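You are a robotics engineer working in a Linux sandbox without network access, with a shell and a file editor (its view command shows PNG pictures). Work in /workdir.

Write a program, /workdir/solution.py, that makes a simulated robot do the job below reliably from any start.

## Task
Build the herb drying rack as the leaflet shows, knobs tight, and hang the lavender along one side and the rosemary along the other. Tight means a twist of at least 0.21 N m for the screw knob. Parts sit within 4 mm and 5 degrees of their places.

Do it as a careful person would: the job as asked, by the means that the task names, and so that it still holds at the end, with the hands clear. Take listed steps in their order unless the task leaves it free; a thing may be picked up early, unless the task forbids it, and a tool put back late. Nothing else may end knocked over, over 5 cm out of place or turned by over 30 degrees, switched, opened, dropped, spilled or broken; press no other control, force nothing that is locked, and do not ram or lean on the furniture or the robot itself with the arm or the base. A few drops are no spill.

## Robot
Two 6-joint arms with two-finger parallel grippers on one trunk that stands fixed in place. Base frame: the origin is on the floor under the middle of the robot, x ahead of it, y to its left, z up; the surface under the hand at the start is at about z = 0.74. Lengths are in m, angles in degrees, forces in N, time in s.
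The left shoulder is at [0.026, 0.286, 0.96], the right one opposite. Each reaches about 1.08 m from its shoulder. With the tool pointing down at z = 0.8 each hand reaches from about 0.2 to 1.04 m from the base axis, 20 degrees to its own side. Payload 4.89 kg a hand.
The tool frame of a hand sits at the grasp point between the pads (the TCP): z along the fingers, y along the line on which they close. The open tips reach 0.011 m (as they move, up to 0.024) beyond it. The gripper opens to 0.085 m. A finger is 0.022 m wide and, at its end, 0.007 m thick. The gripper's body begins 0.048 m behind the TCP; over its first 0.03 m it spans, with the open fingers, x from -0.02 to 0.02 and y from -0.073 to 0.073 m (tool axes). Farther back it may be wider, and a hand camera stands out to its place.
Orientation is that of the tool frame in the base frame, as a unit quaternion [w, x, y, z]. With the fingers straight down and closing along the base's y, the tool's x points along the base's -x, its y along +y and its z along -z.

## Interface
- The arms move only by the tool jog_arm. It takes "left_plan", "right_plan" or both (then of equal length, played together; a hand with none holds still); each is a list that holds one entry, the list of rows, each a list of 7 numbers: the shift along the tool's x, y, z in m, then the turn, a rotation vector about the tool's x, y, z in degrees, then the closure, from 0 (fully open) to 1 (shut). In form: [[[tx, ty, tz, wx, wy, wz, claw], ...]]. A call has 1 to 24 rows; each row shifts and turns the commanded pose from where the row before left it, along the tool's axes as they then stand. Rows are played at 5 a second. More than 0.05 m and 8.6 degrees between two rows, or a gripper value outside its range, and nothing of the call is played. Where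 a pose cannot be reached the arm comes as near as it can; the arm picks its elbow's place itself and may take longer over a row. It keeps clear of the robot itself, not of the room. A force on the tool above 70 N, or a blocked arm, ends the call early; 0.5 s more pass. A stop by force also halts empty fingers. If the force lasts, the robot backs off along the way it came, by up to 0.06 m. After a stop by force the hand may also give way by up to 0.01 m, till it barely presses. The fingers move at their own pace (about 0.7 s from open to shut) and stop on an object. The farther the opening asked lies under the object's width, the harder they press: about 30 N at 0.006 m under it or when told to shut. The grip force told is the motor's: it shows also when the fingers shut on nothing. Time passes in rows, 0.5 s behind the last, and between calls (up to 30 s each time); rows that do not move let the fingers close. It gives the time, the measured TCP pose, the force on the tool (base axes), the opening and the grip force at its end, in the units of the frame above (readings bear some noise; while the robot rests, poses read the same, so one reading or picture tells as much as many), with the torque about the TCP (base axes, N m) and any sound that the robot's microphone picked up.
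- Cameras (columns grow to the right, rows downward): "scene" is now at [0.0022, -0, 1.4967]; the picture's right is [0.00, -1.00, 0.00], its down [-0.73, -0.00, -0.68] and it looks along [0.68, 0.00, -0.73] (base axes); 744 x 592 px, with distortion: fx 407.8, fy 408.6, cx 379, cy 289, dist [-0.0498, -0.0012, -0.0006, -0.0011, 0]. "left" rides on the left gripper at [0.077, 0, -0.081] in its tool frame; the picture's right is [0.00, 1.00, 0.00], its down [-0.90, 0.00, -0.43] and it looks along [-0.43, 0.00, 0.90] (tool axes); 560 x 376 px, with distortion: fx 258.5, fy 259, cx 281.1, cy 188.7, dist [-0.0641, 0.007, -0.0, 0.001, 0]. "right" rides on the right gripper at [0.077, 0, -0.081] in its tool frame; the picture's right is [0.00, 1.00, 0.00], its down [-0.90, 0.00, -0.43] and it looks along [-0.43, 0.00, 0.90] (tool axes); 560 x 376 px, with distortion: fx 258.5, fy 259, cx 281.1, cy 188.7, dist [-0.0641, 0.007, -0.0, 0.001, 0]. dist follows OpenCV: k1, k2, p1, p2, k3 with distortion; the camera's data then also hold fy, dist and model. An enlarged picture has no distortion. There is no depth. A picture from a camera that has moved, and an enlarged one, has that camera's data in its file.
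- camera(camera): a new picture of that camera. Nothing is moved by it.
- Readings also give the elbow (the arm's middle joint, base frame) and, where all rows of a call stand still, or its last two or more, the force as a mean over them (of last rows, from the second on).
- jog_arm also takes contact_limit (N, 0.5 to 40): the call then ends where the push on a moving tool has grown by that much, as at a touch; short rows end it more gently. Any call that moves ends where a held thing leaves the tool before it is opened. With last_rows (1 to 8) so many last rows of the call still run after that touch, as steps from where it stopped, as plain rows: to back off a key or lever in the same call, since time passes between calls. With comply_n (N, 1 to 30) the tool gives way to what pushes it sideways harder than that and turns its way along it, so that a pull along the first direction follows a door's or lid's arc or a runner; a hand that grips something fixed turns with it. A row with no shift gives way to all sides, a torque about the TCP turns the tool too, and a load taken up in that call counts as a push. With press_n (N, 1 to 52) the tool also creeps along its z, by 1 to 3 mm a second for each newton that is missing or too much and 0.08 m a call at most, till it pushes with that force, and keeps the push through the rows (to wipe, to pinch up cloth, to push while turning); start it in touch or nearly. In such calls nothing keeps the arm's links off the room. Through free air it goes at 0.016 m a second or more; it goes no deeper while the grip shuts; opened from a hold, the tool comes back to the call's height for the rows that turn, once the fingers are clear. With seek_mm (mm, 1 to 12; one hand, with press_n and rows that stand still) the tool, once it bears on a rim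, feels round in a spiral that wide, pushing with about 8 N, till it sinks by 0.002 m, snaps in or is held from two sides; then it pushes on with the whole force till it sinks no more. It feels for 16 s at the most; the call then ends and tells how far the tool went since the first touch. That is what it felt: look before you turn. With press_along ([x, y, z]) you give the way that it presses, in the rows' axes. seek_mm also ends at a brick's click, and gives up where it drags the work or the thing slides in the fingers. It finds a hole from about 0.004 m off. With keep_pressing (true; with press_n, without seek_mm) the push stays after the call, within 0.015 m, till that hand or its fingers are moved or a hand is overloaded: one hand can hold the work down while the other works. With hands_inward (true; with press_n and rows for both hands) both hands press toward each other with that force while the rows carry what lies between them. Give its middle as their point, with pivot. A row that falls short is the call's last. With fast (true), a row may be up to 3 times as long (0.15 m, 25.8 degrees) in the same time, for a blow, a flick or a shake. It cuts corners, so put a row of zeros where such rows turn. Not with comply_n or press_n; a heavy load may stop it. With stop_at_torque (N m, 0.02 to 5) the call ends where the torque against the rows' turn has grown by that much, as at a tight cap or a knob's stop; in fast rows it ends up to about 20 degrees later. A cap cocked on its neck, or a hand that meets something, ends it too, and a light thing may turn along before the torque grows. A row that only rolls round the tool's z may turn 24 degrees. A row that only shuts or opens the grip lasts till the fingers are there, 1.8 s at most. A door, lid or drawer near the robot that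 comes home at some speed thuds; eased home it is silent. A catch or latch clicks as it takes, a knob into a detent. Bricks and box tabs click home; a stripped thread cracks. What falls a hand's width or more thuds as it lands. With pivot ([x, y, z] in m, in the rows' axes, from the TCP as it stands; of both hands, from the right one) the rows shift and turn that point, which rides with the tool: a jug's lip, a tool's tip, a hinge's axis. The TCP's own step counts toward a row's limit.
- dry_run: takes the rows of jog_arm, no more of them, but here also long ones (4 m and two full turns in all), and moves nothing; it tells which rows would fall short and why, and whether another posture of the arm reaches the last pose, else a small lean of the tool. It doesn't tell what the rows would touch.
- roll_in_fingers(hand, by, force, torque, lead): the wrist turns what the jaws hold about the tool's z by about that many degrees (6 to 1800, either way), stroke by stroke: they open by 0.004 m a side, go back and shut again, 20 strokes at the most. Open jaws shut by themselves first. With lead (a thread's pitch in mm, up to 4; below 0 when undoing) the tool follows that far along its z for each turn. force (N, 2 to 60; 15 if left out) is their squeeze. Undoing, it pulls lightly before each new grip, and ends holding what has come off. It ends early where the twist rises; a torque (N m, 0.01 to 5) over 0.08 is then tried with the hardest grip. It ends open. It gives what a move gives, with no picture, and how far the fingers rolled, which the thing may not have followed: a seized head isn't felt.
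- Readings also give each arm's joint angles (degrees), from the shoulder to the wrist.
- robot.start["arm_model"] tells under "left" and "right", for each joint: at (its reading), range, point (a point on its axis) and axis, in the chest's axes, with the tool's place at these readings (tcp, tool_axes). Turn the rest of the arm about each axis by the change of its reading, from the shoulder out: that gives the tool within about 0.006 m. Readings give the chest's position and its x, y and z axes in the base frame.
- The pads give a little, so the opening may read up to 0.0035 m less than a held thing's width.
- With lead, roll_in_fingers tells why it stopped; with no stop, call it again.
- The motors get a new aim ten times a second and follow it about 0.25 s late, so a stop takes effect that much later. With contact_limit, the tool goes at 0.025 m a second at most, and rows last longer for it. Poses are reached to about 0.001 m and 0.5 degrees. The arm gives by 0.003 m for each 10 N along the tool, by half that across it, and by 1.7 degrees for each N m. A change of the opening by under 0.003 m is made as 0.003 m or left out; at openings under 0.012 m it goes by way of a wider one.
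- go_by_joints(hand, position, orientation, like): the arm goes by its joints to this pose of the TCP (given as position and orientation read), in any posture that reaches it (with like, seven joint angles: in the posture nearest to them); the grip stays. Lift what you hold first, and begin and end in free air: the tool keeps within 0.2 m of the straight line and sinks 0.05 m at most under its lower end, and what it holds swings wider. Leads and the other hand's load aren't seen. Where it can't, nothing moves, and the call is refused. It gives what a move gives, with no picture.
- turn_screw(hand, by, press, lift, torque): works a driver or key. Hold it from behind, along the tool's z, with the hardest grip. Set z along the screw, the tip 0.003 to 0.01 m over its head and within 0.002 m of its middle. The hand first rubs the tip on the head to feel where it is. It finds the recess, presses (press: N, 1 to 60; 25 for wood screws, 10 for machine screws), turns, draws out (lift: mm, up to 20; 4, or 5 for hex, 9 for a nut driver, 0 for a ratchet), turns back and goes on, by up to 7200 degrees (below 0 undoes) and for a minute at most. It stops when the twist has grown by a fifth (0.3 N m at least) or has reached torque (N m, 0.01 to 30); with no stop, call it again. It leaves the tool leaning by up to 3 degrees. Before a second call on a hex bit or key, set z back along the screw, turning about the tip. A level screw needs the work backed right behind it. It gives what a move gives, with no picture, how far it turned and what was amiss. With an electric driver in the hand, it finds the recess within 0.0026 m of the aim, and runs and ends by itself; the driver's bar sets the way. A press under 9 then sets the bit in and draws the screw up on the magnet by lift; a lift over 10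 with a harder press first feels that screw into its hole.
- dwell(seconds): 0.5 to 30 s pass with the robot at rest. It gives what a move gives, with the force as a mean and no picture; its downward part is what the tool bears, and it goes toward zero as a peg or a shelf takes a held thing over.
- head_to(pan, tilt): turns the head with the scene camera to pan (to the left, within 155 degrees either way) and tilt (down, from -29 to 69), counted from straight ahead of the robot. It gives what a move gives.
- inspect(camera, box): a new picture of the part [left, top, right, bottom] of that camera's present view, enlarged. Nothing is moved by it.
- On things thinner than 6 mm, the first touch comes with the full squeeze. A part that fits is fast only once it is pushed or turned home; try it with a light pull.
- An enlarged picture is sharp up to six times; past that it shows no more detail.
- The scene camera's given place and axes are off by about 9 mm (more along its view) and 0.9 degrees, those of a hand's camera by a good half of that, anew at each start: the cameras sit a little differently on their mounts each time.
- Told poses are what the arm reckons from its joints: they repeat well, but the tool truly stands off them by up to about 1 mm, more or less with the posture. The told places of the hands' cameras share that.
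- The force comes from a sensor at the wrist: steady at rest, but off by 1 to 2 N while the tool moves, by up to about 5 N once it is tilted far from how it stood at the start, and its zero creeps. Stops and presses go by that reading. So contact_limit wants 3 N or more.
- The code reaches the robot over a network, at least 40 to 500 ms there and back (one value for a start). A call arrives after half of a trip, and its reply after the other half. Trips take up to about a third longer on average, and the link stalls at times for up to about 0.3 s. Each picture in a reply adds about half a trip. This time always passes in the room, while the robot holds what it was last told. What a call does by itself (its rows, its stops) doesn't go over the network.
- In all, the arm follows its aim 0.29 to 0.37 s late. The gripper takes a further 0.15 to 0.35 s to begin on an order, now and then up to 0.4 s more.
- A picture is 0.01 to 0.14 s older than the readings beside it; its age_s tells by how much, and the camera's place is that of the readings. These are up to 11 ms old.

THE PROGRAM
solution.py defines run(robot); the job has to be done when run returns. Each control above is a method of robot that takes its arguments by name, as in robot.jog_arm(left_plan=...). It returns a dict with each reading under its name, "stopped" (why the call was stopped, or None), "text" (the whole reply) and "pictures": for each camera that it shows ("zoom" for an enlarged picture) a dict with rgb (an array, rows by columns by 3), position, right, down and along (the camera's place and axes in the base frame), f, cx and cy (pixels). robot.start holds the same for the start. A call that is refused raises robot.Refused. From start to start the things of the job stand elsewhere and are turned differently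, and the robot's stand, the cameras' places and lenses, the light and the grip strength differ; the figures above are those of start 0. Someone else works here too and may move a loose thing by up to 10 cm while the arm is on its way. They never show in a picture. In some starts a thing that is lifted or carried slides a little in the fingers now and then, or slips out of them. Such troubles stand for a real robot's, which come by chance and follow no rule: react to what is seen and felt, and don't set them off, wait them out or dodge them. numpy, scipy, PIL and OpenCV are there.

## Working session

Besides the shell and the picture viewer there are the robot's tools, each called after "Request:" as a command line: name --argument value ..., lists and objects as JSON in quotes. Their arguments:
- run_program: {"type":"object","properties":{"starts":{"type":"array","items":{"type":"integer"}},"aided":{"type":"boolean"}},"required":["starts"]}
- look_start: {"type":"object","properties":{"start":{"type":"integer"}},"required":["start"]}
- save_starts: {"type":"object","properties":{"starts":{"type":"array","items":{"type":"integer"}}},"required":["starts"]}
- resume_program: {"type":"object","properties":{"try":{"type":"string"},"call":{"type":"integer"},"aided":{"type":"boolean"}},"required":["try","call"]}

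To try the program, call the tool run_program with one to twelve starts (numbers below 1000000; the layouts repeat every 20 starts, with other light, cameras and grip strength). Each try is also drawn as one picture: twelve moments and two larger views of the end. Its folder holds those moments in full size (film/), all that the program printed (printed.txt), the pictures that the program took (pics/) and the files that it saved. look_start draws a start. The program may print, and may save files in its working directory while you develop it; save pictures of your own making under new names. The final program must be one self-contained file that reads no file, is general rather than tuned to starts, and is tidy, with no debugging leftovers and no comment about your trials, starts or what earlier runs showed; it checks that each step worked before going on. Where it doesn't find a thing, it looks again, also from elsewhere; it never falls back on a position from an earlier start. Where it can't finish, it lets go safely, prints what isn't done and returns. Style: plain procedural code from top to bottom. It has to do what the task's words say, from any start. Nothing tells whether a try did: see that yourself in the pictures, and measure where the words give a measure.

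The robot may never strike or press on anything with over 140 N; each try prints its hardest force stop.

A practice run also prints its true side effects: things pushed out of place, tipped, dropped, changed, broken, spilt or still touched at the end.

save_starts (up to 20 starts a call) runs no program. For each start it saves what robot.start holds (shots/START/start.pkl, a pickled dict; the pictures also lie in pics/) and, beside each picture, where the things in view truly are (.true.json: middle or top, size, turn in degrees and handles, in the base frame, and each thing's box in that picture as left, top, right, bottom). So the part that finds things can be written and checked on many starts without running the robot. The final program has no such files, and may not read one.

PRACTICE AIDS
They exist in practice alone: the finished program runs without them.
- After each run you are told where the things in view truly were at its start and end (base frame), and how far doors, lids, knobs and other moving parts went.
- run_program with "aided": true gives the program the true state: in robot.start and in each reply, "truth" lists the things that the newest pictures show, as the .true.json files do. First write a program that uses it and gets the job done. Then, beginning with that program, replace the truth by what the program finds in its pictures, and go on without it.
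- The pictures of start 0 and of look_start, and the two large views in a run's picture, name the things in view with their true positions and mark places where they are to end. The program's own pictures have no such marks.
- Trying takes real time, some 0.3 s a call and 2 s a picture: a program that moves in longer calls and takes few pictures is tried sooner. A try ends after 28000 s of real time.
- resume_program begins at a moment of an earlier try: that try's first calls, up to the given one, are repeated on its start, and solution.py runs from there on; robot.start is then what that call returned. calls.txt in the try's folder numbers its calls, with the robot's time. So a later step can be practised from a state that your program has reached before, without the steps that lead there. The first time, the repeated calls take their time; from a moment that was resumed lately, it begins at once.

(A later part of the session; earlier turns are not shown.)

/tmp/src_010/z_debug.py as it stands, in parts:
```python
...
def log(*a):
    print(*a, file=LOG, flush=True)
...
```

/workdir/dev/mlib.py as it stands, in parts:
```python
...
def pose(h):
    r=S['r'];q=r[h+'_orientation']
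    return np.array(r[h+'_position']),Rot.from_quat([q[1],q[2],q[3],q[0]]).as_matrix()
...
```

Request:
run_program --starts '[41,42,43,44,45,46,47,48]'

```text
start 41: the program ran to its end; ended at 178 s after 87 calls; force stops 0; side effects: herb post2 is still touched; picture: runs/011_start41/film.png
truly, at the start (base frame, m): herb rack base middle [0.618, 0.085, 0.755], turned -160.0 degrees; rack post middle [0.744, 0.424, 0.848], turned -89.0 degrees; bud dish middle [0.508, 0.382, 0.753], turned -89.0 degrees; rack post middle [0.745, 0.349, 0.848], turned -89.0 degrees; bud dish middle [0.598, 0.383, 0.753], turned -89.0 degrees; slotted rail middle [0.618, 0.495, 0.75], turned 1.0 degrees; lavender bunch middle [0.532, -0.151, 0.756], turned -94.0 degrees; lavender bunch middle [0.529, -0.206, 0.756], turned -94.0 degrees; lavender bunch middle [0.526, -0.262, 0.756], turned -94.0 degrees; lavender bunch middle [0.524, -0.318, 0.756], turned -94.0 degrees; rosemary bunch middle [0.701, -0.158, 0.756], turned -94.0 degrees; rosemary bunch middle [0.699, -0.214, 0.756], turned -94.0 degrees; rosemary bunch middle [0.696, -0.27, 0.756], turned -94.0 degrees; rosemary bunch middle [0.694, -0.326, 0.756], turned -94.0 degrees; screw knob middle [0.684, 0.43, 0.754], turned 37.0 degrees; screw knob middle [0.693, 0.36, 0.754], turned 26.0 degrees
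truly, at the end (base frame, m): herb rack base middle [0.618, 0.085, 0.755], turned -160.0 degrees; rack post middle [0.744, 0.424, 0.848], turned -89.0 degrees; bud dish middle [0.669, 0.104, 0.774], turned 21.0 degrees; rack post middle [0.385, 0.503, 1.049], turned -90.0 degrees; bud dish middle [0.566, 0.066, 0.774], turned 20.0 degrees; slotted rail middle [0.618, 0.495, 0.75], turned 1.0 degrees; lavender bunch middle [0.532, -0.151, 0.756], turned -94.0 degrees; lavender bunch middle [0.529, -0.206, 0.756], turned -94.0 degrees; lavender bunch middle [0.526, -0.262, 0.756], turned -94.0 degrees; lavender bunch middle [0.524, -0.318, 0.756], turned -94.0 degrees; rosemary bunch middle [0.701, -0.158, 0.756], turned -94.0 degrees; rosemary bunch middle [0.699, -0.214, 0.756], turned -94.0 degrees; rosemary bunch middle [0.696, -0.27, 0.756], turned -94.0 degrees; rosemary bunch middle [0.694, -0.326, 0.756], turned -94.0 degrees; screw knob middle [0.684, 0.43, 0.754], turned 37.0 degrees; screw knob middle [0.693, 0.36, 0.754], turned 26.0 degrees
Trying again: the left hand was stopped: stopped in row 2 (left hand): the held thing left the tool; the commanded pose is now the measured one.
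Trying again: the left hand fell short of its goal.
Trying again: the left hand fell short of its goal.
Trying again: the left hand fell short of its goal.
Trying again: the left hand fell short of its goal.
Trying again: the left hand fell short of its goal.
Trying again: the left hand fell short of its goal.
Trying again: the left hand fell short of its goal.
Not finished: a post could not be put in its place.

start 42: the program ran to its end; ended at 650 s after 609 calls; force stops 0; side effects: herb dish2 is still touched; picture: runs/011_start42/film.png
truly, at the start (base frame, m): herb rack base middle [0.588, 0.047, 0.755], turned -106.0 degrees; rack post middle [0.691, 0.357, 0.848], turned -91.0 degrees; bud dish middle [0.454, 0.323, 0.753], turned -91.0 degrees; rack post middle [0.69, 0.282, 0.848], turned -91.0 degrees; bud dish middle [0.544, 0.321, 0.753], turned -91.0 degrees; slotted rail middle [0.568, 0.432, 0.75], turned -1.0 degrees; lavender bunch middle [0.487, -0.199, 0.756], turned -93.0 degrees; lavender bunch middle [0.485, -0.255, 0.756], turned -93.0 degrees; lavender bunch middle [0.484, -0.311, 0.756], turned -93.0 degrees; lavender bunch middle [0.482, -0.367, 0.756], turned -93.0 degrees; rosemary bunch middle [0.657, -0.205, 0.756], turned -93.0 degrees; rosemary bunch middle [0.655, -0.261, 0.756], turned -93.0 degrees; rosemary bunch middle [0.654, -0.317, 0.756], turned -93.0 degrees; rosemary bunch middle [0.652, -0.373, 0.756], turned -93.0 degrees; screw knob middle [0.633, 0.371, 0.754], turned -87.0 degrees; screw knob middle [0.615, 0.292, 0.754], turned -144.0 degrees
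truly, at the end (base frame, m): herb rack base middle [0.588, 0.047, 0.755], turned -106.0 degrees; rack post middle [0.691, 0.357, 0.848], turned -91.0 degrees; bud dish middle [0.572, -0.005, 0.774], turned -106.0 degrees; rack post middle [0.69, 0.282, 0.848], turned -91.0 degrees; bud dish middle [0.383, 0.498, 1.137], turned 0.0 degrees; slotted rail middle [0.568, 0.432, 0.75], turned -1.0 degrees; lavender bunch middle [0.487, -0.199, 0.756], turned -93.0 degrees; lavender bunch middle [0.485, -0.255, 0.756], turned -93.0 degrees; lavender bunch middle [0.484, -0.311, 0.756], turned -93.0 degrees; lavender bunch middle [0.482, -0.367, 0.756], turned -93.0 degrees; rosemary bunch middle [0.657, -0.205, 0.756], turned -93.0 degrees; rosemary bunch middle [0.655, -0.261, 0.756], turned -93.0 degrees; rosemary bunch middle [0.654, -0.317, 0.756], turned -93.0 degrees; rosemary bunch middle [0.652, -0.373, 0.756], turned -93.0 degrees; screw knob middle [0.633, 0.371, 0.754], turned -87.0 degrees; screw knob middle [0.615, 0.292, 0.754], turned -144.0 degrees
Trying again: the dish does not go into its seat.
Trying again: the dish does not go into its seat.
Trying again: the dish does not go into its seat.
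Trying again: the dish does not sit in its place.
Trying again: the dish does not go into its seat.
Trying again: the dish does not go into its seat.
Trying again: the dish does not go into its seat.
Trying again: the dish does not go into its seat.
Not finished: a dish could not be put in its place.

start 43: the program ran to its end; ended at 787 s after 726 calls; force stops 0; side effects: herb post1 is still touched; picture: runs/011_start43/film.png
truly, at the start (base frame, m): herb rack base middle [0.628, 0.193, 0.755], turned -88.0 degrees; rack post middle [0.743, 0.497, 0.848], turned -90.0 degrees; bud dish middle [0.506, 0.458, 0.753], turned -90.0 degrees; rack post middle [0.743, 0.422, 0.848], turned -90.0 degrees; bud dish middle [0.596, 0.458, 0.753], turned -90.0 degrees; slotted rail middle [0.618, 0.57, 0.75], turned 0.0 degrees; lavender bunch middle [0.531, -0.046, 0.756], turned -93.0 degrees; lavender bunch middle [0.529, -0.102, 0.756], turned -93.0 degrees; lavender bunch middle [0.528, -0.158, 0.756], turned -93.0 degrees; lavender bunch middle [0.526, -0.213, 0.756], turned -93.0 degrees; rosemary bunch middle [0.701, -0.051, 0.756], turned -93.0 degrees; rosemary bunch middle [0.699, -0.107, 0.756], turned -93.0 degrees; rosemary bunch middle [0.698, -0.163, 0.756], turned -93.0 degrees; rosemary bunch middle [0.696, -0.219, 0.756], turned -93.0 degrees; screw knob middle [0.689, 0.504, 0.754], turned 72.0 degrees; screw knob middle [0.675, 0.422, 0.754], turned 90.0 degrees
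truly, at the end (base frame, m): herb rack base middle [0.628, 0.193, 0.755], turned -88.0 degrees; rack post middle [0.395, 0.499, 1.077], turned -90.0 degrees; bud dish middle [0.628, 0.139, 0.774], turned -88.0 degrees; rack post middle [0.631, 0.068, 0.851], turned -88.0 degrees; bud dish middle [0.626, 0.249, 0.774], turned -88.0 degrees; slotted rail middle [0.618, 0.57, 0.75], turned 0.0 degrees; lavender bunch middle [0.531, -0.046, 0.756], turned -93.0 degrees; lavender bunch middle [0.529, -0.102, 0.756], turned -93.0 degrees; lavender bunch middle [0.528, -0.158, 0.756], turned -93.0 degrees; lavender bunch middle [0.526, -0.213, 0.756], turned -93.0 degrees; rosemary bunch middle [0.701, -0.051, 0.756], turned -93.0 degrees; rosemary bunch middle [0.699, -0.107, 0.756], turned -93.0 degrees; rosemary bunch middle [0.698, -0.163, 0.756], turned -93.0 degrees; rosemary bunch middle [0.696, -0.219, 0.756], turned -93.0 degrees; screw knob middle [0.689, 0.504, 0.754], turned 72.0 degrees; screw knob middle [0.675, 0.422, 0.754], turned 90.0 degrees
Trying again: the dish is no longer where it was seen.
Trying again: the post does not go into its seat.
Trying again: the post does not go into its seat.
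Trying again: the post does not go into its seat.
Trying again: the post does not go into its seat.
Trying again: the post does not go into its seat.
Trying again: the post does not go into its seat.
Trying again: the post does not go into its seat.
Trying again: the post does not go into its seat.
Not finished: a post could not be put in its place.

start 44: the program ran to its end; ended at 681 s after 173 calls; force stops 0; side effects: lavender bunch2 is still touched; picture: runs/011_start44/film.png
truly, at the start (base frame, m): herb rack base middle [0.665, -0.088, 0.755], turned 9.0 degrees; rack post middle [0.798, 0.283, 0.848], turned -89.0 degrees; bud dish middle [0.562, 0.241, 0.753], turned -89.0 degrees; rack post middle [0.799, 0.208, 0.848], turned -89.0 degrees; bud dish middle [0.652, 0.242, 0.753], turned -89.0 degrees; slotted rail middle [0.673, 0.354, 0.75], turned 1.0 degrees; lavender bunch middle [0.586, -0.251, 0.756], turned -95.0 degrees; lavender bunch middle [0.582, -0.307, 0.756], turned -95.0 degrees; lavender bunch middle [0.578, -0.363, 0.756], turned -95.0 degrees; lavender bunch middle [0.574, -0.419, 0.756], turned -95.0 degrees; rosemary bunch middle [0.755, -0.262, 0.756], turned -95.0 degrees; rosemary bunch middle [0.751, -0.318, 0.756], turned -95.0 degrees; rosemary bunch middle [0.748, -0.374, 0.756], turned -95.0 degrees; rosemary bunch middle [0.744, -0.43, 0.756], turned -95.0 degrees; screw knob middle [0.756, 0.291, 0.754], turned -72.0 degrees; screw knob middle [0.751, 0.21, 0.754], turned -141.0 degrees
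truly, at the end (base frame, m): herb rack base middle [0.665, -0.04, 0.755], turned 9.0 degrees; rack post middle [0.789, -0.02, 0.851], turned -83.0 degrees; bud dish middle [0.719, -0.032, 0.774], turned 9.0 degrees; rack post middle [0.54, -0.06, 0.851], turned -82.0 degrees; bud dish middle [0.611, -0.048, 0.774], turned 9.0 degrees; slotted rail middle [0.666, -0.04, 0.938], turned 9.0 degrees; lavender bunch middle [0.586, -0.251, 0.756], turned -95.0 degrees; lavender bunch middle [0.354, -0.5, 1.133], turned -90.0 degrees; lavender bunch middle [0.729, -0.046, 0.89], turned -59.0 degrees; lavender bunch middle [0.574, -0.419, 0.756], turned -95.0 degrees; rosemary bunch middle [0.755, -0.262, 0.756], turned -95.0 degrees; rosemary bunch middle [0.751, -0.318, 0.756], turned -95.0 degrees; rosemary bunch middle [0.748, -0.374, 0.756], turned -95.0 degrees; rosemary bunch middle [0.744, -0.43, 0.756], turned -95.0 degrees; screw knob middle [0.54, -0.06, 0.954], turned -104.0 degrees; screw knob middle [0.789, -0.02, 0.954], turned -166.0 degrees
Trying again: the left hand fell short of its goal.
Trying again: the left hand fell short of its goal.
Trying again: the left hand fell short of its goal.
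Trying again: the left hand fell short of its goal.
Not finished: the left hand fell short of its goal.

start 45: the program ran to its end; ended at 923 s after 358 calls; force stops 0; side effects: none; picture: runs/011_start45/film.png
truly, at the start (base frame, m): herb rack base middle [0.774, 0.061, 0.755], turned -94.0 degrees; rack post middle [0.793, 0.397, 0.848], turned -90.0 degrees; bud dish middle [0.556, 0.358, 0.753], turned -90.0 degrees; rack post middle [0.793, 0.322, 0.848], turned -90.0 degrees; bud dish middle [0.646, 0.358, 0.753], turned -90.0 degrees; slotted rail middle [0.668, 0.47, 0.75], turned 0.0 degrees; lavender bunch middle [0.58, -0.158, 0.756], turned -91.0 degrees; lavender bunch middle [0.58, -0.214, 0.756], turned -91.0 degrees; lavender bunch middle [0.579, -0.27, 0.756], turned -91.0 degrees; lavender bunch middle [0.579, -0.326, 0.756], turned -91.0 degrees; rosemary bunch middle [0.75, -0.158, 0.756], turned -91.0 degrees; rosemary bunch middle [0.75, -0.214, 0.756], turned -91.0 degrees; rosemary bunch middle [0.749, -0.27, 0.756], turned -91.0 degrees; rosemary bunch middle [0.749, -0.326, 0.756], turned -91.0 degrees; screw knob middle [0.725, 0.397, 0.754], turned 90.0 degrees; screw knob middle [0.709, 0.329, 0.754], turned 135.0 degrees
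truly, at the end (base frame, m): herb rack base middle [0.725, 0.071, 0.755], turned -94.0 degrees; rack post middle [0.733, 0.197, 0.851], turned -95.0 degrees; bud dish middle [0.721, 0.016, 0.774], turned -94.0 degrees; rack post middle [0.717, -0.054, 0.851], turned -95.0 degrees; bud dish middle [0.729, 0.127, 0.774], turned -93.0 degrees; slotted rail middle [0.726, 0.072, 0.938], turned -94.0 degrees; lavender bunch middle [0.738, -0.011, 0.89], turned 19.0 degrees; lavender bunch middle [0.74, 0.036, 0.89], turned 20.0 degrees; lavender bunch middle [0.744, 0.085, 0.89], turned 20.0 degrees; lavender bunch middle [0.747, 0.132, 0.89], turned 20.0 degrees; rosemary bunch middle [0.715, 0.155, 0.89], turned 19.0 degrees; rosemary bunch middle [0.714, 0.106, 0.89], turned 20.0 degrees; rosemary bunch middle [0.706, 0.012, 0.89], turned 19.0 degrees; rosemary bunch middle [0.709, 0.06, 0.89], turned 20.0 degrees; screw knob middle [0.733, 0.197, 0.954], turned 57.0 degrees; screw knob middle [0.717, -0.054, 0.954], turned 106.0 degrees
The rack is built and the herbs are hung.

start 46: the program ran to its end; ended at 1030 s after 587 calls; force stops 0; side effects: herb knob2 on the floor; picture: runs/011_start46/film.png
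truly, at the start (base frame, m): herb rack base middle [0.813, 0.031, 0.755], turned -82.0 degrees; rack post middle [0.841, 0.362, 0.848], turned -89.0 degrees; bud dish middle [0.604, 0.321, 0.753], turned -89.0 degrees; rack post middle [0.841, 0.287, 0.848], turned -89.0 degrees; bud dish middle [0.694, 0.322, 0.753], turned -89.0 degrees; slotted rail middle [0.715, 0.434, 0.75], turned 1.0 degrees; lavender bunch middle [0.634, -0.219, 0.756], turned -92.0 degrees; lavender bunch middle [0.633, -0.275, 0.756], turned -92.0 degrees; lavender bunch middle [0.632, -0.331, 0.756], turned -92.0 degrees; lavender bunch middle [0.631, -0.387, 0.756], turned -92.0 degrees; rosemary bunch middle [0.804, -0.223, 0.756], turned -92.0 degrees; rosemary bunch middle [0.803, -0.279, 0.756], turned -92.0 degrees; rosemary bunch middle [0.802, -0.335, 0.756], turned -92.0 degrees; rosemary bunch middle [0.8, -0.391, 0.756], turned -92.0 degrees; screw knob middle [0.767, 0.356, 0.754], turned 14.0 degrees; screw knob middle [0.773, 0.287, 0.754], turned 91.0 degrees
truly, at the end (base frame, m): herb rack base middle [0.711, 0.063, 0.755], turned -82.0 degrees; rack post middle [0.73, -0.061, 0.852], turned -82.0 degrees; bud dish middle [0.719, 0.009, 0.774], turned -82.0 degrees; rack post middle [0.693, 0.188, 0.851], turned -83.0 degrees; bud dish middle [0.704, 0.118, 0.774], turned -82.0 degrees; slotted rail middle [0.713, 0.063, 0.938], turned -81.0 degrees; lavender bunch middle [0.634, -0.219, 0.756], turned -92.0 degrees; lavender bunch middle [0.633, -0.275, 0.756], turned -92.0 degrees; lavender bunch middle [0.632, -0.331, 0.756], turned -92.0 degrees; lavender bunch middle [0.631, -0.387, 0.756], turned -92.0 degrees; rosemary bunch middle [0.804, -0.223, 0.756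], turned -92.0 degrees; rosemary bunch middle [0.803, -0.279, 0.756], turned -92.0 degrees; rosemary bunch middle [0.802, -0.335, 0.756], turned -92.0 degrees; rosemary bunch middle [0.8, -0.391, 0.756], turned -92.0 degrees; screw knob middle [0.693, 0.188, 0.954], turned -107.0 degrees; screw knob middle [-0.408, -1.067, 0.01], turned 157.0 degrees
Trying again: the post does not go into its seat.
Trying again: the post does not go into its seat.
Trying again: the post does not go into its seat.
Trying again: the base was not where it had been.
Trying again: the knob does not sit in its place.
Not finished: no loose knob can be found within reach.

start 47: the program ran to its end; ended at 1020 s after 864 calls; force stops 0; side effects: herb post1 is still touched; picture: runs/011_start47/film.png
truly, at the start (base frame, m): herb rack base middle [0.673, 0.081, 0.755], turned -86.0 degrees; rack post middle [0.747, 0.379, 0.848], turned -90.0 degrees; bud dish middle [0.51, 0.341, 0.753], turned -90.0 degrees; rack post middle [0.747, 0.304, 0.848], turned -90.0 degrees; bud dish middle [0.596, 0.353, 0.753], turned 82.0 degrees; slotted rail middle [0.622, 0.453, 0.75], turned 0.0 degrees; lavender bunch middle [0.522, -0.15, 0.756], turned -90.0 degrees; lavender bunch middle [0.523, -0.206, 0.756], turned -90.0 degrees; lavender bunch middle [0.523, -0.262, 0.756], turned -90.0 degrees; lavender bunch middle [0.524, -0.318, 0.756], turned -90.0 degrees; rosemary bunch middle [0.692, -0.148, 0.756], turned -90.0 degrees; rosemary bunch middle [0.693, -0.204, 0.756], turned -90.0 degrees; rosemary bunch middle [0.693, -0.26, 0.756], turned -90.0 degrees; rosemary bunch middle [0.694, -0.316, 0.756], turned -90.0 degrees; screw knob middle [0.694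, 0.348, 0.754], turned -144.0 degrees; screw knob middle [0.694, 0.285, 0.754], turned 159.0 degrees
truly, at the end (base frame, m): herb rack base middle [0.673, 0.081, 0.755], turned -86.0 degrees; rack post middle [0.397, 0.499, 1.08], turned -90.0 degrees; bud dish middle [0.676, 0.025, 0.774], turned -86.0 degrees; rack post middle [0.682, -0.045, 0.851], turned -86.0 degrees; bud dish middle [0.669, 0.136, 0.774], turned 94.0 degrees; slotted rail middle [0.622, 0.453, 0.75], turned 0.0 degrees; lavender bunch middle [0.522, -0.15, 0.756], turned -90.0 degrees; lavender bunch middle [0.523, -0.206, 0.756], turned -90.0 degrees; lavender bunch middle [0.523, -0.262, 0.756], turned -90.0 degrees; lavender bunch middle [0.524, -0.318, 0.756], turned -90.0 degrees; rosemary bunch middle [0.692, -0.148, 0.756], turned -90.0 degrees; rosemary bunch middle [0.693, -0.204, 0.756], turned -90.0 degrees; rosemary bunch middle [0.693, -0.26, 0.756], turned -90.0 degrees; rosemary bunch middle [0.694, -0.316, 0.756], turned -90.0 degrees; screw knob middle [0.694, 0.348, 0.754], turned -144.0 degrees; screw knob middle [0.694, 0.285, 0.754], turned 159.0 degrees
Trying again: the post does not go into its seat.
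Trying again: the post does not go into its seat.
Trying again: the post does not go into its seat.
Trying again: the post does not go into its seat.
Trying again: the post does not go into its seat.
Trying again: the post does not go into its seat.
Trying again: the post does not go into its seat.
Trying again: the post does not go into its seat.
Trying again: the post does not go into its seat.
Not finished: a post could not be put in its place.

start 48: the program ran to its end; ended at 110 s after 36 calls; force stops 0; side effects: none; picture: runs/011_start48/film.png
truly, at the start (base frame, m): herb rack base middle [0.669, -0.06, 0.755], turned 152.0 degrees; rack post middle [0.789, 0.294, 0.848], turned -84.0 degrees; bud dish middle [0.557, 0.23, 0.753], turned -84.0 degrees; rack post middle [0.796, 0.219, 0.848], turned -84.0 degrees; bud dish middle [0.647, 0.24, 0.753], turned -84.0 degrees; slotted rail middle [0.657, 0.353, 0.75], turned 6.0 degrees; lavender bunch middle [0.584, -0.269, 0.756], turned -93.0 degrees; lavender bunch middle [0.582, -0.325, 0.756], turned -93.0 degrees; lavender bunch middle [0.58, -0.381, 0.756], turned -93.0 degrees; lavender bunch middle [0.578, -0.437, 0.756], turned -93.0 degrees; rosemary bunch middle [0.754, -0.274, 0.756], turned -93.0 degrees; rosemary bunch middle [0.752, -0.33, 0.756], turned -93.0 degrees; rosemary bunch middle [0.75, -0.386, 0.756], turned -93.0 degrees; rosemary bunch middle [0.748, -0.442, 0.756], turned -93.0 degrees; screw knob middle [0.721, 0.287, 0.754], turned 96.0 degrees; screw knob middle [0.729, 0.212, 0.754], turned 96.0 degrees
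truly, at the end (base frame, m): herb rack base middle [0.667, -0.012, 0.755], turned 152.0 degrees; rack post middle [0.789, 0.294, 0.848], turned -84.0 degrees; bud dish middle [0.557, 0.23, 0.753], turned -84.0 degrees; rack post middle [0.796, 0.219, 0.848], turned -84.0 degrees; bud dish middle [0.647, 0.24, 0.753], turned -84.0 degrees; slotted rail middle [0.657, 0.353, 0.75], turned 6.0 degrees; lavender bunch middle [0.584, -0.269, 0.756], turned -93.0 degrees; lavender bunch middle [0.582, -0.325, 0.756], turned -93.0 degrees; lavender bunch middle [0.58, -0.381, 0.756], turned -93.0 degrees; lavender bunch middle [0.578, -0.437, 0.756], turned -93.0 degrees; rosemary bunch middle [0.754, -0.274, 0.756], turned -93.0 degrees; rosemary bunch middle [0.752, -0.33, 0.756], turned -93.0 degrees; rosemary bunch middle [0.75, -0.386, 0.756], turned -93.0 degrees; rosemary bunch middle [0.748, -0.442, 0.756], turned -93.0 degrees; screw knob middle [0.721, 0.287, 0.754], turned 96.0 degrees; screw knob middle [0.729, 0.212, 0.754], turned 96.0 degrees
Trying again: the base is still too far away.
Trying again: the base is still too far away.
Trying again: the base is still too far away.
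Not finished: the base is still too far away.
```

```bash
cd /workdir; cat > dev/lg.sh <<'EOF'
#!/bin/bash
# lg.sh run 'from' nlines [width]
awk -v a="$2" 'index($0,a){f=1} f' /workdir/runs/$1/log.txt | sed -e "s/; the commanded pose.*//" -e "s/{'contact_limit': \([0-9.]*\)}/L\1/" -e "s/stopped in row \([0-9]*\) (\(left\|right\) hand): the force on the tool changed by as much as was asked/TOUCH\1/" -e 's/_outline//' -e 's/  */ /g' | head -$3 | cut -c1-${4:-150}
EOF
chmod +x dev/lg.sh; dev/lg.sh 011_start42 "== dish 1 0" 200 | grep -vE "^ t=|^pic|^spot" | head -60; echo; dev/lg.sh 011_start43 "== post -1 0" 62 | grep -v "^pic"
```

```text
== dish 1 0 23.4
FIT [7] dish sup=1.00 at=[453.8 322.2 760.6] yaw=-91.03 d=[-2.2 1.3 -0.3] [-0. -0. -1.]
FIT [7, 8] dish sup=1.00 at=[453.8 322.3 761. ] yaw=-91.03 d=[-0.1 0. 0.4] [ 0. 0. -0.]
FIT [9] dish sup=0.90 at=[571.9 -5. 818. ] yaw=-106.25 d=[-0.1 -0.1 0.1] [-0.1 -0.3 -0. ]
miss [ 0.3 -0.1 -0. ]
set_down [ 0.1 0.4 -1.1]
confirm dish 1 [ 0.2 -0.2 -1.4] [-0.2 0.5 0.2] 1.0
== dish -1 0 59.9
FIT [11] dish sup=0.93 at=[543.7 317.8 760.4] yaw=-91.02 d=[-0.3 1.2 -0.5] [ 0. 0.1 -1. ]
FIT [11, 12] dish sup=0.78 at=[543.8 317.8 760.8] yaw=-90.98 d=[-0.1 0.1 0.5] [0. 0.1 0. ]
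FIT [13] dish sup=0.80 at=[601.9 98.5 810.7] yaw=-106.12 d=[ 2.1 -0. -7.3] [-0.1 1.7 0. ]
miss [-0.1 -0.5 -0. ]
miss [-0.1 -0.5 -0. ]
miss [-0.2 0.3 -0. ]
set_down [ 0.7 -0.5 6. ]
FIT [14] dish sup=0.75 at=[602.8 99.5 819.9] yaw=-106.45 d=[ 0.1 0. -0.1] [-0.1 0.2 0.1]
miss [ 0.6 0.1 -0. ]
miss [ 0.6 0.1 -0. ]
miss [-0.7 0.1 -0. ]
miss [-0.7 0.2 -0. ]
set_down [ 1.1 -0.2 5. ]
FIT [15] dish sup=0.80 at=[602.6 99.8 819.3] yaw=-106.05 d=[ 0.3 0. -0. ] [-0.1 0.8 0. ]
miss [ 1.4 -0.4 -0. ]
miss [-0.9 0.3 -0. ]
miss [ 0.1 0.3 -0. ]
set_down [ 0.3 -0.1 4.8]
FIT [16] dish sup=0.80 at=[602.8 99.1 819.1] yaw=-106.57 d=[0.3 0. 0. ] [-0.1 1. 0. ]
miss [-0.3 -0.5 -0. ]
miss [ 0.9 0.5 -0. ]
miss [-0.3 0.4 -0. ]
set_down [ 0.2 -0.3 5.3]
FIT [17] dish sup=0.80 at=[602.6 98.1 818.9] yaw=-106.12 d=[ 0.4 -0. 0. ] [-0.1 1.5 -0. ]
miss [-0. -0.5 -0. ]
set_down [0.9 0.5 3.6]
FIT [18] dish sup=0.84 at=[603.1 100.6 818.1] yaw=-106.69 d=[ 0.4 -0. 0.1] [-0.1 1.6 -0.1]
miss [ 0.2 0.2 -0. ]
set_down [ 0.2 -0.1 3.9]
FIT [19] dish sup=0.82 at=[602.6 100.3 818.3] yaw=-106.17 d=[ 0.6 -0.1 0.1] [-0.1 2.1 -0.1]
miss [ 0.5 -0.1 -0. ]
miss [ 0.3 -0.1 -0. ]
set_down [ 0. -0.2 3.7]
FIT [20] dish sup=0.80 at=[603.2 98.7 817.7] yaw=-106.08 d=[ 0.9 -0. 0.1] [-0.1 3.1 0. ]
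miss [-0.1 0.1 -0. ]
set_down [0.2 0. 5.6]
FIT [21] dish sup=0.85 at=[603.8 99.1 819.8] yaw=-106.65 d=[ 0.3 -0. -0. ] [-0.1 0.5 -0. ]
miss [ 0.5 -0.1 -0. ]
set_down [0.1 0.3 5.3]
FIT [22] dish sup=0.82 at=[602.6 99.7 819.7] yaw=-106.18 d=[ 0.5 -0. -0. ] [-0.1 1.1 -0. ]
miss [ 0.5 0.7 -0. ]
miss [-0.7 -0.3 -0. ]
miss [ 0.4 -0.1 -0. ]
set_down [-0.3 0.2 4.7]
FIT [23] dish sup=0.84 at=[601.2 99.7 818.6] yaw=-106.24 d=[ 0.6 -0.1 -0. ] [-0.1 1.2 -0.1]
miss [-0.3 0.4 -0. ]
miss [ 0.6 0.5 -0. ]
miss [-0.2 -0.4 -0. ]
set_down [0.2 0.5 4.4]
FIT [24] dish sup=0.86 at=[603. 98.4 818.4] yaw=-106.76 d=[ 0.6 -0.1 -0. ] [-0.1 1.4 -0.1]
miss [-0.2 0.2 -0. ]
set_down [ 0.7 -0.3 4.1]

== post -1 0 122.3
 t=126 l p=[757.7 490.6 999.9] z=[-0.5 0.4] yaw=-0.0 F=[-0.5, 0.1, 0.2] w=39.9 g=0 
spot post [[0.59, 0.74, 0.495, 0.0], [0.116, 0.707, 0.54, 0.0]]
FIT [24] post sup=0.87 at=[742.5 496.5 929.8] yaw=1.27 d=[2.5 1.5 0.8] [-0.3 0.1 1.3]
 t=127 l p=[742.2 496.2 964.5] z=[ 0.1 -0.2] yaw=1.4 F=[0.4, 0.4, 0.4] w=39.9 g=0 
FIT [24, 25] post sup=0.73 at=[742.2 496.7 930.8] yaw=0.73 d=[-0.2 0.2 1. ] [-0.2 -0.1 -0.5]
 t=130 l p=[742. 497.6 921.1] z=[-0. -0.1] yaw=0.9 F=[-0.2, -0.1, 0.3] w=39.9 g=0 L4.0 
 t=132 l p=[742.1 497.6 921.2] z=[-0. -0.1] yaw=0.9 F=[-0.1, -0.1, 0.7] w=22.1 g=36 
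 t=133 l p=[742.2 497.4 961.1] z=[-0. -0.1] yaw=0.9 F=[0.4, 0.1, -1.0] w=22.1 g=36 
 t=136 l p=[622.9 322.5 963.5] z=[-0.5 0.1] yaw=2.0 F=[-0.1, 0.0, -0.7] w=22.1 g=36 
FIT [26] held_post sup=0.87 at=[623.3 322. 974. ] yaw=1.70 d=[ 0. -0.3 0.8] [-0.1 0.5 0. ]
 t=137 l p=[622.5 323.6 948.6] z=[0.5 0.4] yaw=1.9 F=[0.6, -0.2, -0.4] w=22.1 g=36 
miss [-0.2 -1.3 -0. ]
 t=138 l p=[622.8 322.6 949.6] z=[0.5 0.4] yaw=1.9 F=[0.3, -0.4, -0.5] w=22.1 g=35 
miss [-0.5 -0.3 -0. ]
 t=139 l p=[621.7 322.3 949.1] z=[0.5 0.4] yaw=1.9 F=[0.0, -0.1, -0.4] w=22.1 g=36 
miss [ 0.6 -0. -0. ]
 t=140 l p=[622.1 321.5 948.9] z=[0.5 0.4] yaw=1.9 F=[0.1, 0.0, -0.6] w=22.1 g=36 
miss [ 0.2 0.8 -0. ]
 t=142 l p=[622.1 321.4 946.9] z=[0.5 0.4] yaw=1.9 F=[0.4, -0.3, 0.9] w=22.1 g=36 L3.0 ['TOUCH3
set_down [-0.2 -0.9 26. ]
 t=143 l p=[622. 321.3 965.7] z=[0.5 0.4] yaw=1.9 F=[0.1, 0.1, -0.7] w=22.1 g=36 
FIT [27] held_post sup=0.92 at=[624.7 321.4 973. ] yaw=1.65 d=[2.7 0.4 0. ] [-0.2 0.6 -0. ]
 t=144 l p=[619.7 323. 951.8] z=[1. 0.4] yaw=1.9 F=[0.1, -0.3, -0.7] w=22.1 g=36 
miss [-0.2 -0.1 -0. ]
 t=145 l p=[619.8 322.9 947.1] z=[1. 0.4] yaw=1.9 F=[-0.1, -0.1, 1.2] w=22.1 g=37 L3.0 ['TOUCH3
set_down [ 0.3 0. 23. ]
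 t=146 l p=[619.9 323. 965.4] z=[1. 0.4] yaw=1.9 F=[0.2, 0.3, -0.9] w=22.1 g=36 
FIT [28] held_post sup=0.84 at=[623.2 323.5 972.7] yaw=1.63 d=[ 0.3 0.3 -0. ] [-0.1 0.1 -0. ]
 t=148 l p=[620. 323.2 952.1] z=[0.9 0.4] yaw=1.9 F=[0.2, -0.5, -0.3] w=22.1 g=36 
miss [ 0.8 -0.3 -0. ]
 t=149 l p=[621.3 322.3 951.9] z=[0.9 0.4] yaw=1.9 F=[0.5, 0.1, -0.2] w=22.1 g=36 
miss [-0.5 0.6 -0. ]
 t=150 l p=[621.3 322.3 951.9] z=[0.9 0.4] yaw=1.9 F=[0.5, 0.1, -0.3] w=22.1 g=36 
miss [-0.5 0.6 -0. ]
 t=151 l p=[620. 323.1 951.8] z=[0.9 0.4] yaw=1.9 F=[0.4, 0.0, -0.7] w=22.1 g=36 
miss [ 0.8 -0.2 -0. ]
 t=153 l p=[619.9 323. 947.3] z=[0.9 0.4] yaw=1.9 F=[0.2, 0.0, 1.5] w=22.1 g=35 L3.0 ['TOUCH3
set_down [-0.9 0.1 23.2]
 t=154 l p=[620.2 323.1 965.9] z=[1. 0.4] yaw=2.3 F=[-0.2, -0.3, -1.1] w=22.1 g=36 
FIT [29] held_post sup=0.87 at=[623.3 323.9 973.4] yaw=2.10 d=[-0.1 0.2 -0. ] [-0.1 0. -0. ]
 t=155 l p=[621.7 322.7 952.1] z=[1.1 0.4] yaw=2.4 F=[0.6, 0.1, -0.4] w=22.1 g=36 
miss [-0.2 0.5 -0. ]
 t=156 l p=[621.8 322.8 952.1] z=[1.1 0.4] yaw=2.4 F=[0.8, 0.4, -0.3] w=22.1 g=36 
miss [-0.3 0.4 -0. ]
 t=157 l p=[621.7 323. 947.5] z=[1.1 0.4] yaw=2.4 F=[0.3, -0.1, 1.1] w=22.1 g=36 L3.0 ['TOUCH3
set_down [ 0.2 -0.2 23.4]
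 t=159 l p=[621.2 322.7 965.8] z=[1.1 0.4] yaw=1.9 F=[0.2, -0.1, -0.7] w=22.1 g=36 
FIT [30] held_post sup=0.92 at=[624.3 322.9 972.7] yaw=1.59 d=[ 0.2 -0.2 -0. ] [ 0.1 0.1 -0. ]
 t=160 l p=[618.4 322.5 951.9] z=[1.5 1. ] yaw=1.9 F=[0.5, 0.0, -0.2] w=22.1 g=36 
miss [-0.5 -1.4 -0. ]
 t=161 l p=[618. 321.4 951.6] z=[1.5 1. ] yaw=1.9 F=[0.2, -0.2, -0.6] w=22.1 g=36 
miss [-0.1 -0.3 -0. ]
 t=162 l p=[618.4 321.3 947.1] z=[1.5 1. ] yaw=1.9 F=[0.2, -0.2, 0.9] w=22.1 g=36 L3.0 ['TOUCH3
set_down [ 0.5 0.2 23. ]
```

```bash
cd /workdir && grep -E "^cal|base_outl" runs/011_start4[2367]/log.txt | cut -c1-190; dev/lg.sh 011_start43 "== post 1 0" 200 | grep -E "^(set_down|confirm|FIT|==)" | head -12; python3 dev/ov.py /workdir/runs/011_start42 3 11 12 13 && cp /tmp/a.png /tmp/b.png;  python3 dev/ov.py /workdir/runs/011_start43 3 26 27 27r && python3 -c "
import cv2,numpy as np
cv2.imwrite('/tmp/a.png',np.vstack([cv2.imread('/tmp/b.png'),cv2.imread('/tmp/a.png')]))"
```

```text
runs/011_start42/log.txt:FIT [4] base_outline sup=0.99 at=[586.3  45.8 769.4] yaw=-106.17 d=[-4.1  2.8 -0.6] [-0.   0.1 -2.2]
runs/011_start42/log.txt:cal [-4.44 -0.88 -6.73  0.37  0.18  0.41] 0.9655963302752294 [0.58716971 0.04719117 0.76889015] -106.16939227690074
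runs/011_start43/log.txt:FIT [4] base_outline sup=0.99 at=[627.9 195.2 769.3] yaw=-88.22 d=[-7.7  0.7 -0.7] [ 0.1  0.6 -0.2]
runs/011_start43/log.txt:cal [ 0.11  3.23  7.5   0.27 -0.38  0.33] 0.851764705882353 [0.62745126 0.19615662 0.76894159] -88.22374773344418
runs/011_start46/log.txt:FIT [6] base_outline sup=0.95 at=[811.5  31.1 768.5] yaw=-82.40 d=[-6.2 -0.3 -1.5] [-0.   0.4  1.6]
runs/011_start46/log.txt:cal [-3.54  0.43 -2.42 -0.12  0.21 -0.14] 0.9425287356321839 [0.81214542 0.02983101 0.76827336] -82.39632856387352
runs/011_start46/log.txt:FIT [9] base_outline sup=0.99 at=[712.7  69.  769. ] yaw=-82.32 d=[-4.5  1.   0.7] [0.  0.4 1.7]
runs/011_start46/log.txt:FIT [80] base_outline sup=0.69 at=[710.7  61.7 769.6] yaw=-82.25 d=[13.6  0.8  1.3] [-0.   0.2 -2.3]
runs/011_start47/log.txt:FIT [4] base_outline sup=0.99 at=[672.6  84.  768.9] yaw=-86.26 d=[-13.9   1.6  -1.1] [-0.1  0.4 -2.3]
runs/011_start47/log.txt:FIT [5] base_outline sup=0.95 at=[672.7  83.7 768.2] yaw=-86.21 d=[-4.4  3.  -1.8] [-0.   0.4 -2.2]
runs/011_start47/log.txt:cal [ 1.35  6.6  -6.16 -0.09 -0.39 -0.47] 0.8391608391608392 [0.67220278 0.08342661 0.76825922] -86.20695409462999
== post 1 0 95.0
FIT [19] post sup=0.91 at=[743.2 421.8 927.7] yaw=-1.76 d=[ 5.7 1.8 -1.2] [-0.1 -0. -1.8]
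FIT [19, 20] post sup=0.85 at=[743.1 421.8 928.8] yaw=-0.16 d=[-0.1 -0. 1.1] [-0.1 -0. 1.6]
FIT [21] held_post sup=0.84 at=[631.2 70.4 974.9] yaw=1.51 d=[0. 0.6 2.1] [ 0. 0.5 -0.1]
set_down [-0.2 -0.5 23.8]
FIT [22] held_post sup=0.81 at=[630. 69.1 974.6] yaw=1.96 d=[-0. 0.2 0.3] [-0.2 0. -0. ]
set_down [ 0.5 -0.9 3.3]
confirm post 1 [ 1.7 -1.8 0.7] [-0.1 0.5 -0.2] 0.87
== post -1 0 122.3
FIT [24] post sup=0.87 at=[742.5 496.5 929.8] yaw=1.27 d=[2.5 1.5 0.8] [-0.3 0.1 1.3]
FIT [24, 25] post sup=0.73 at=[742.2 496.7 930.8] yaw=0.73 d=[-0.2 0.2 1. ] [-0.2 -0.1 -0.5]
FIT [26] held_post sup=0.87 at=[623.3 322. 974. ] yaw=1.70 d=[ 0. -0.3 0.8] [-0.1 0.5 0. ]
```

View /tmp/a.png

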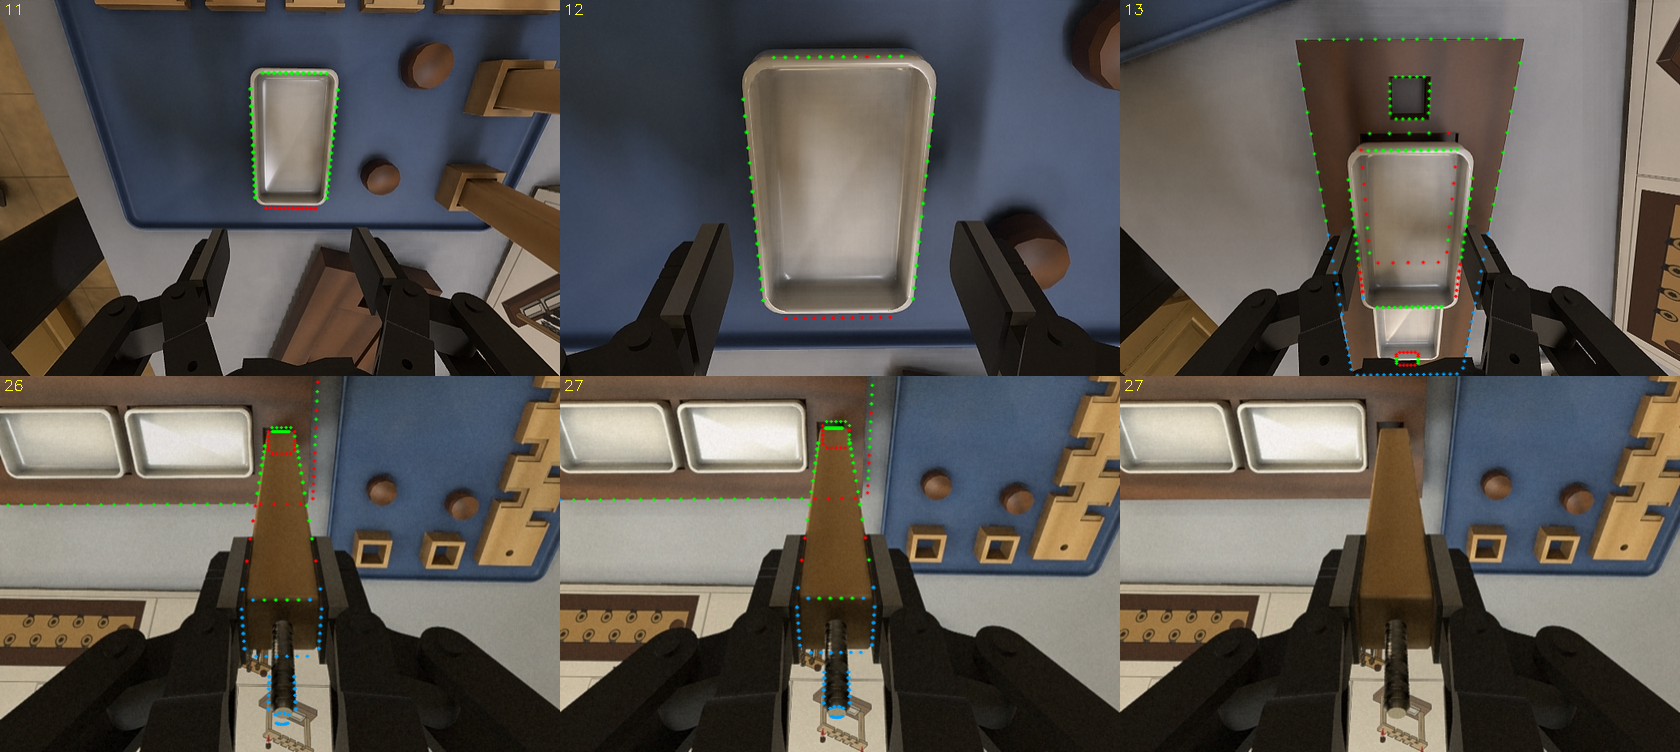

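```bash
cd /workdir && python3 dev/ov.py /workdir/runs/011_start43 2 5 6 && cp /tmp/a.png /tmp/b.png; grep -n -B6 "^cal" runs/011_start47/log.txt | grep pic;  python3 dev/ov.py /workdir/runs/011_start47 2 6 7 && python3 -c "
import cv2,numpy as np
cv2.imwrite('/tmp/a.png',cv2.resize(np.vstack([cv2.imread('/tmp/b.png'),cv2.imread('/tmp/a.png')]),None,fx=1.4,fy=1.4,interpolation=cv2.INTER_CUBIC))"
```

```text
18-pic 6 left f=271
20-pic 7 left f=276
```

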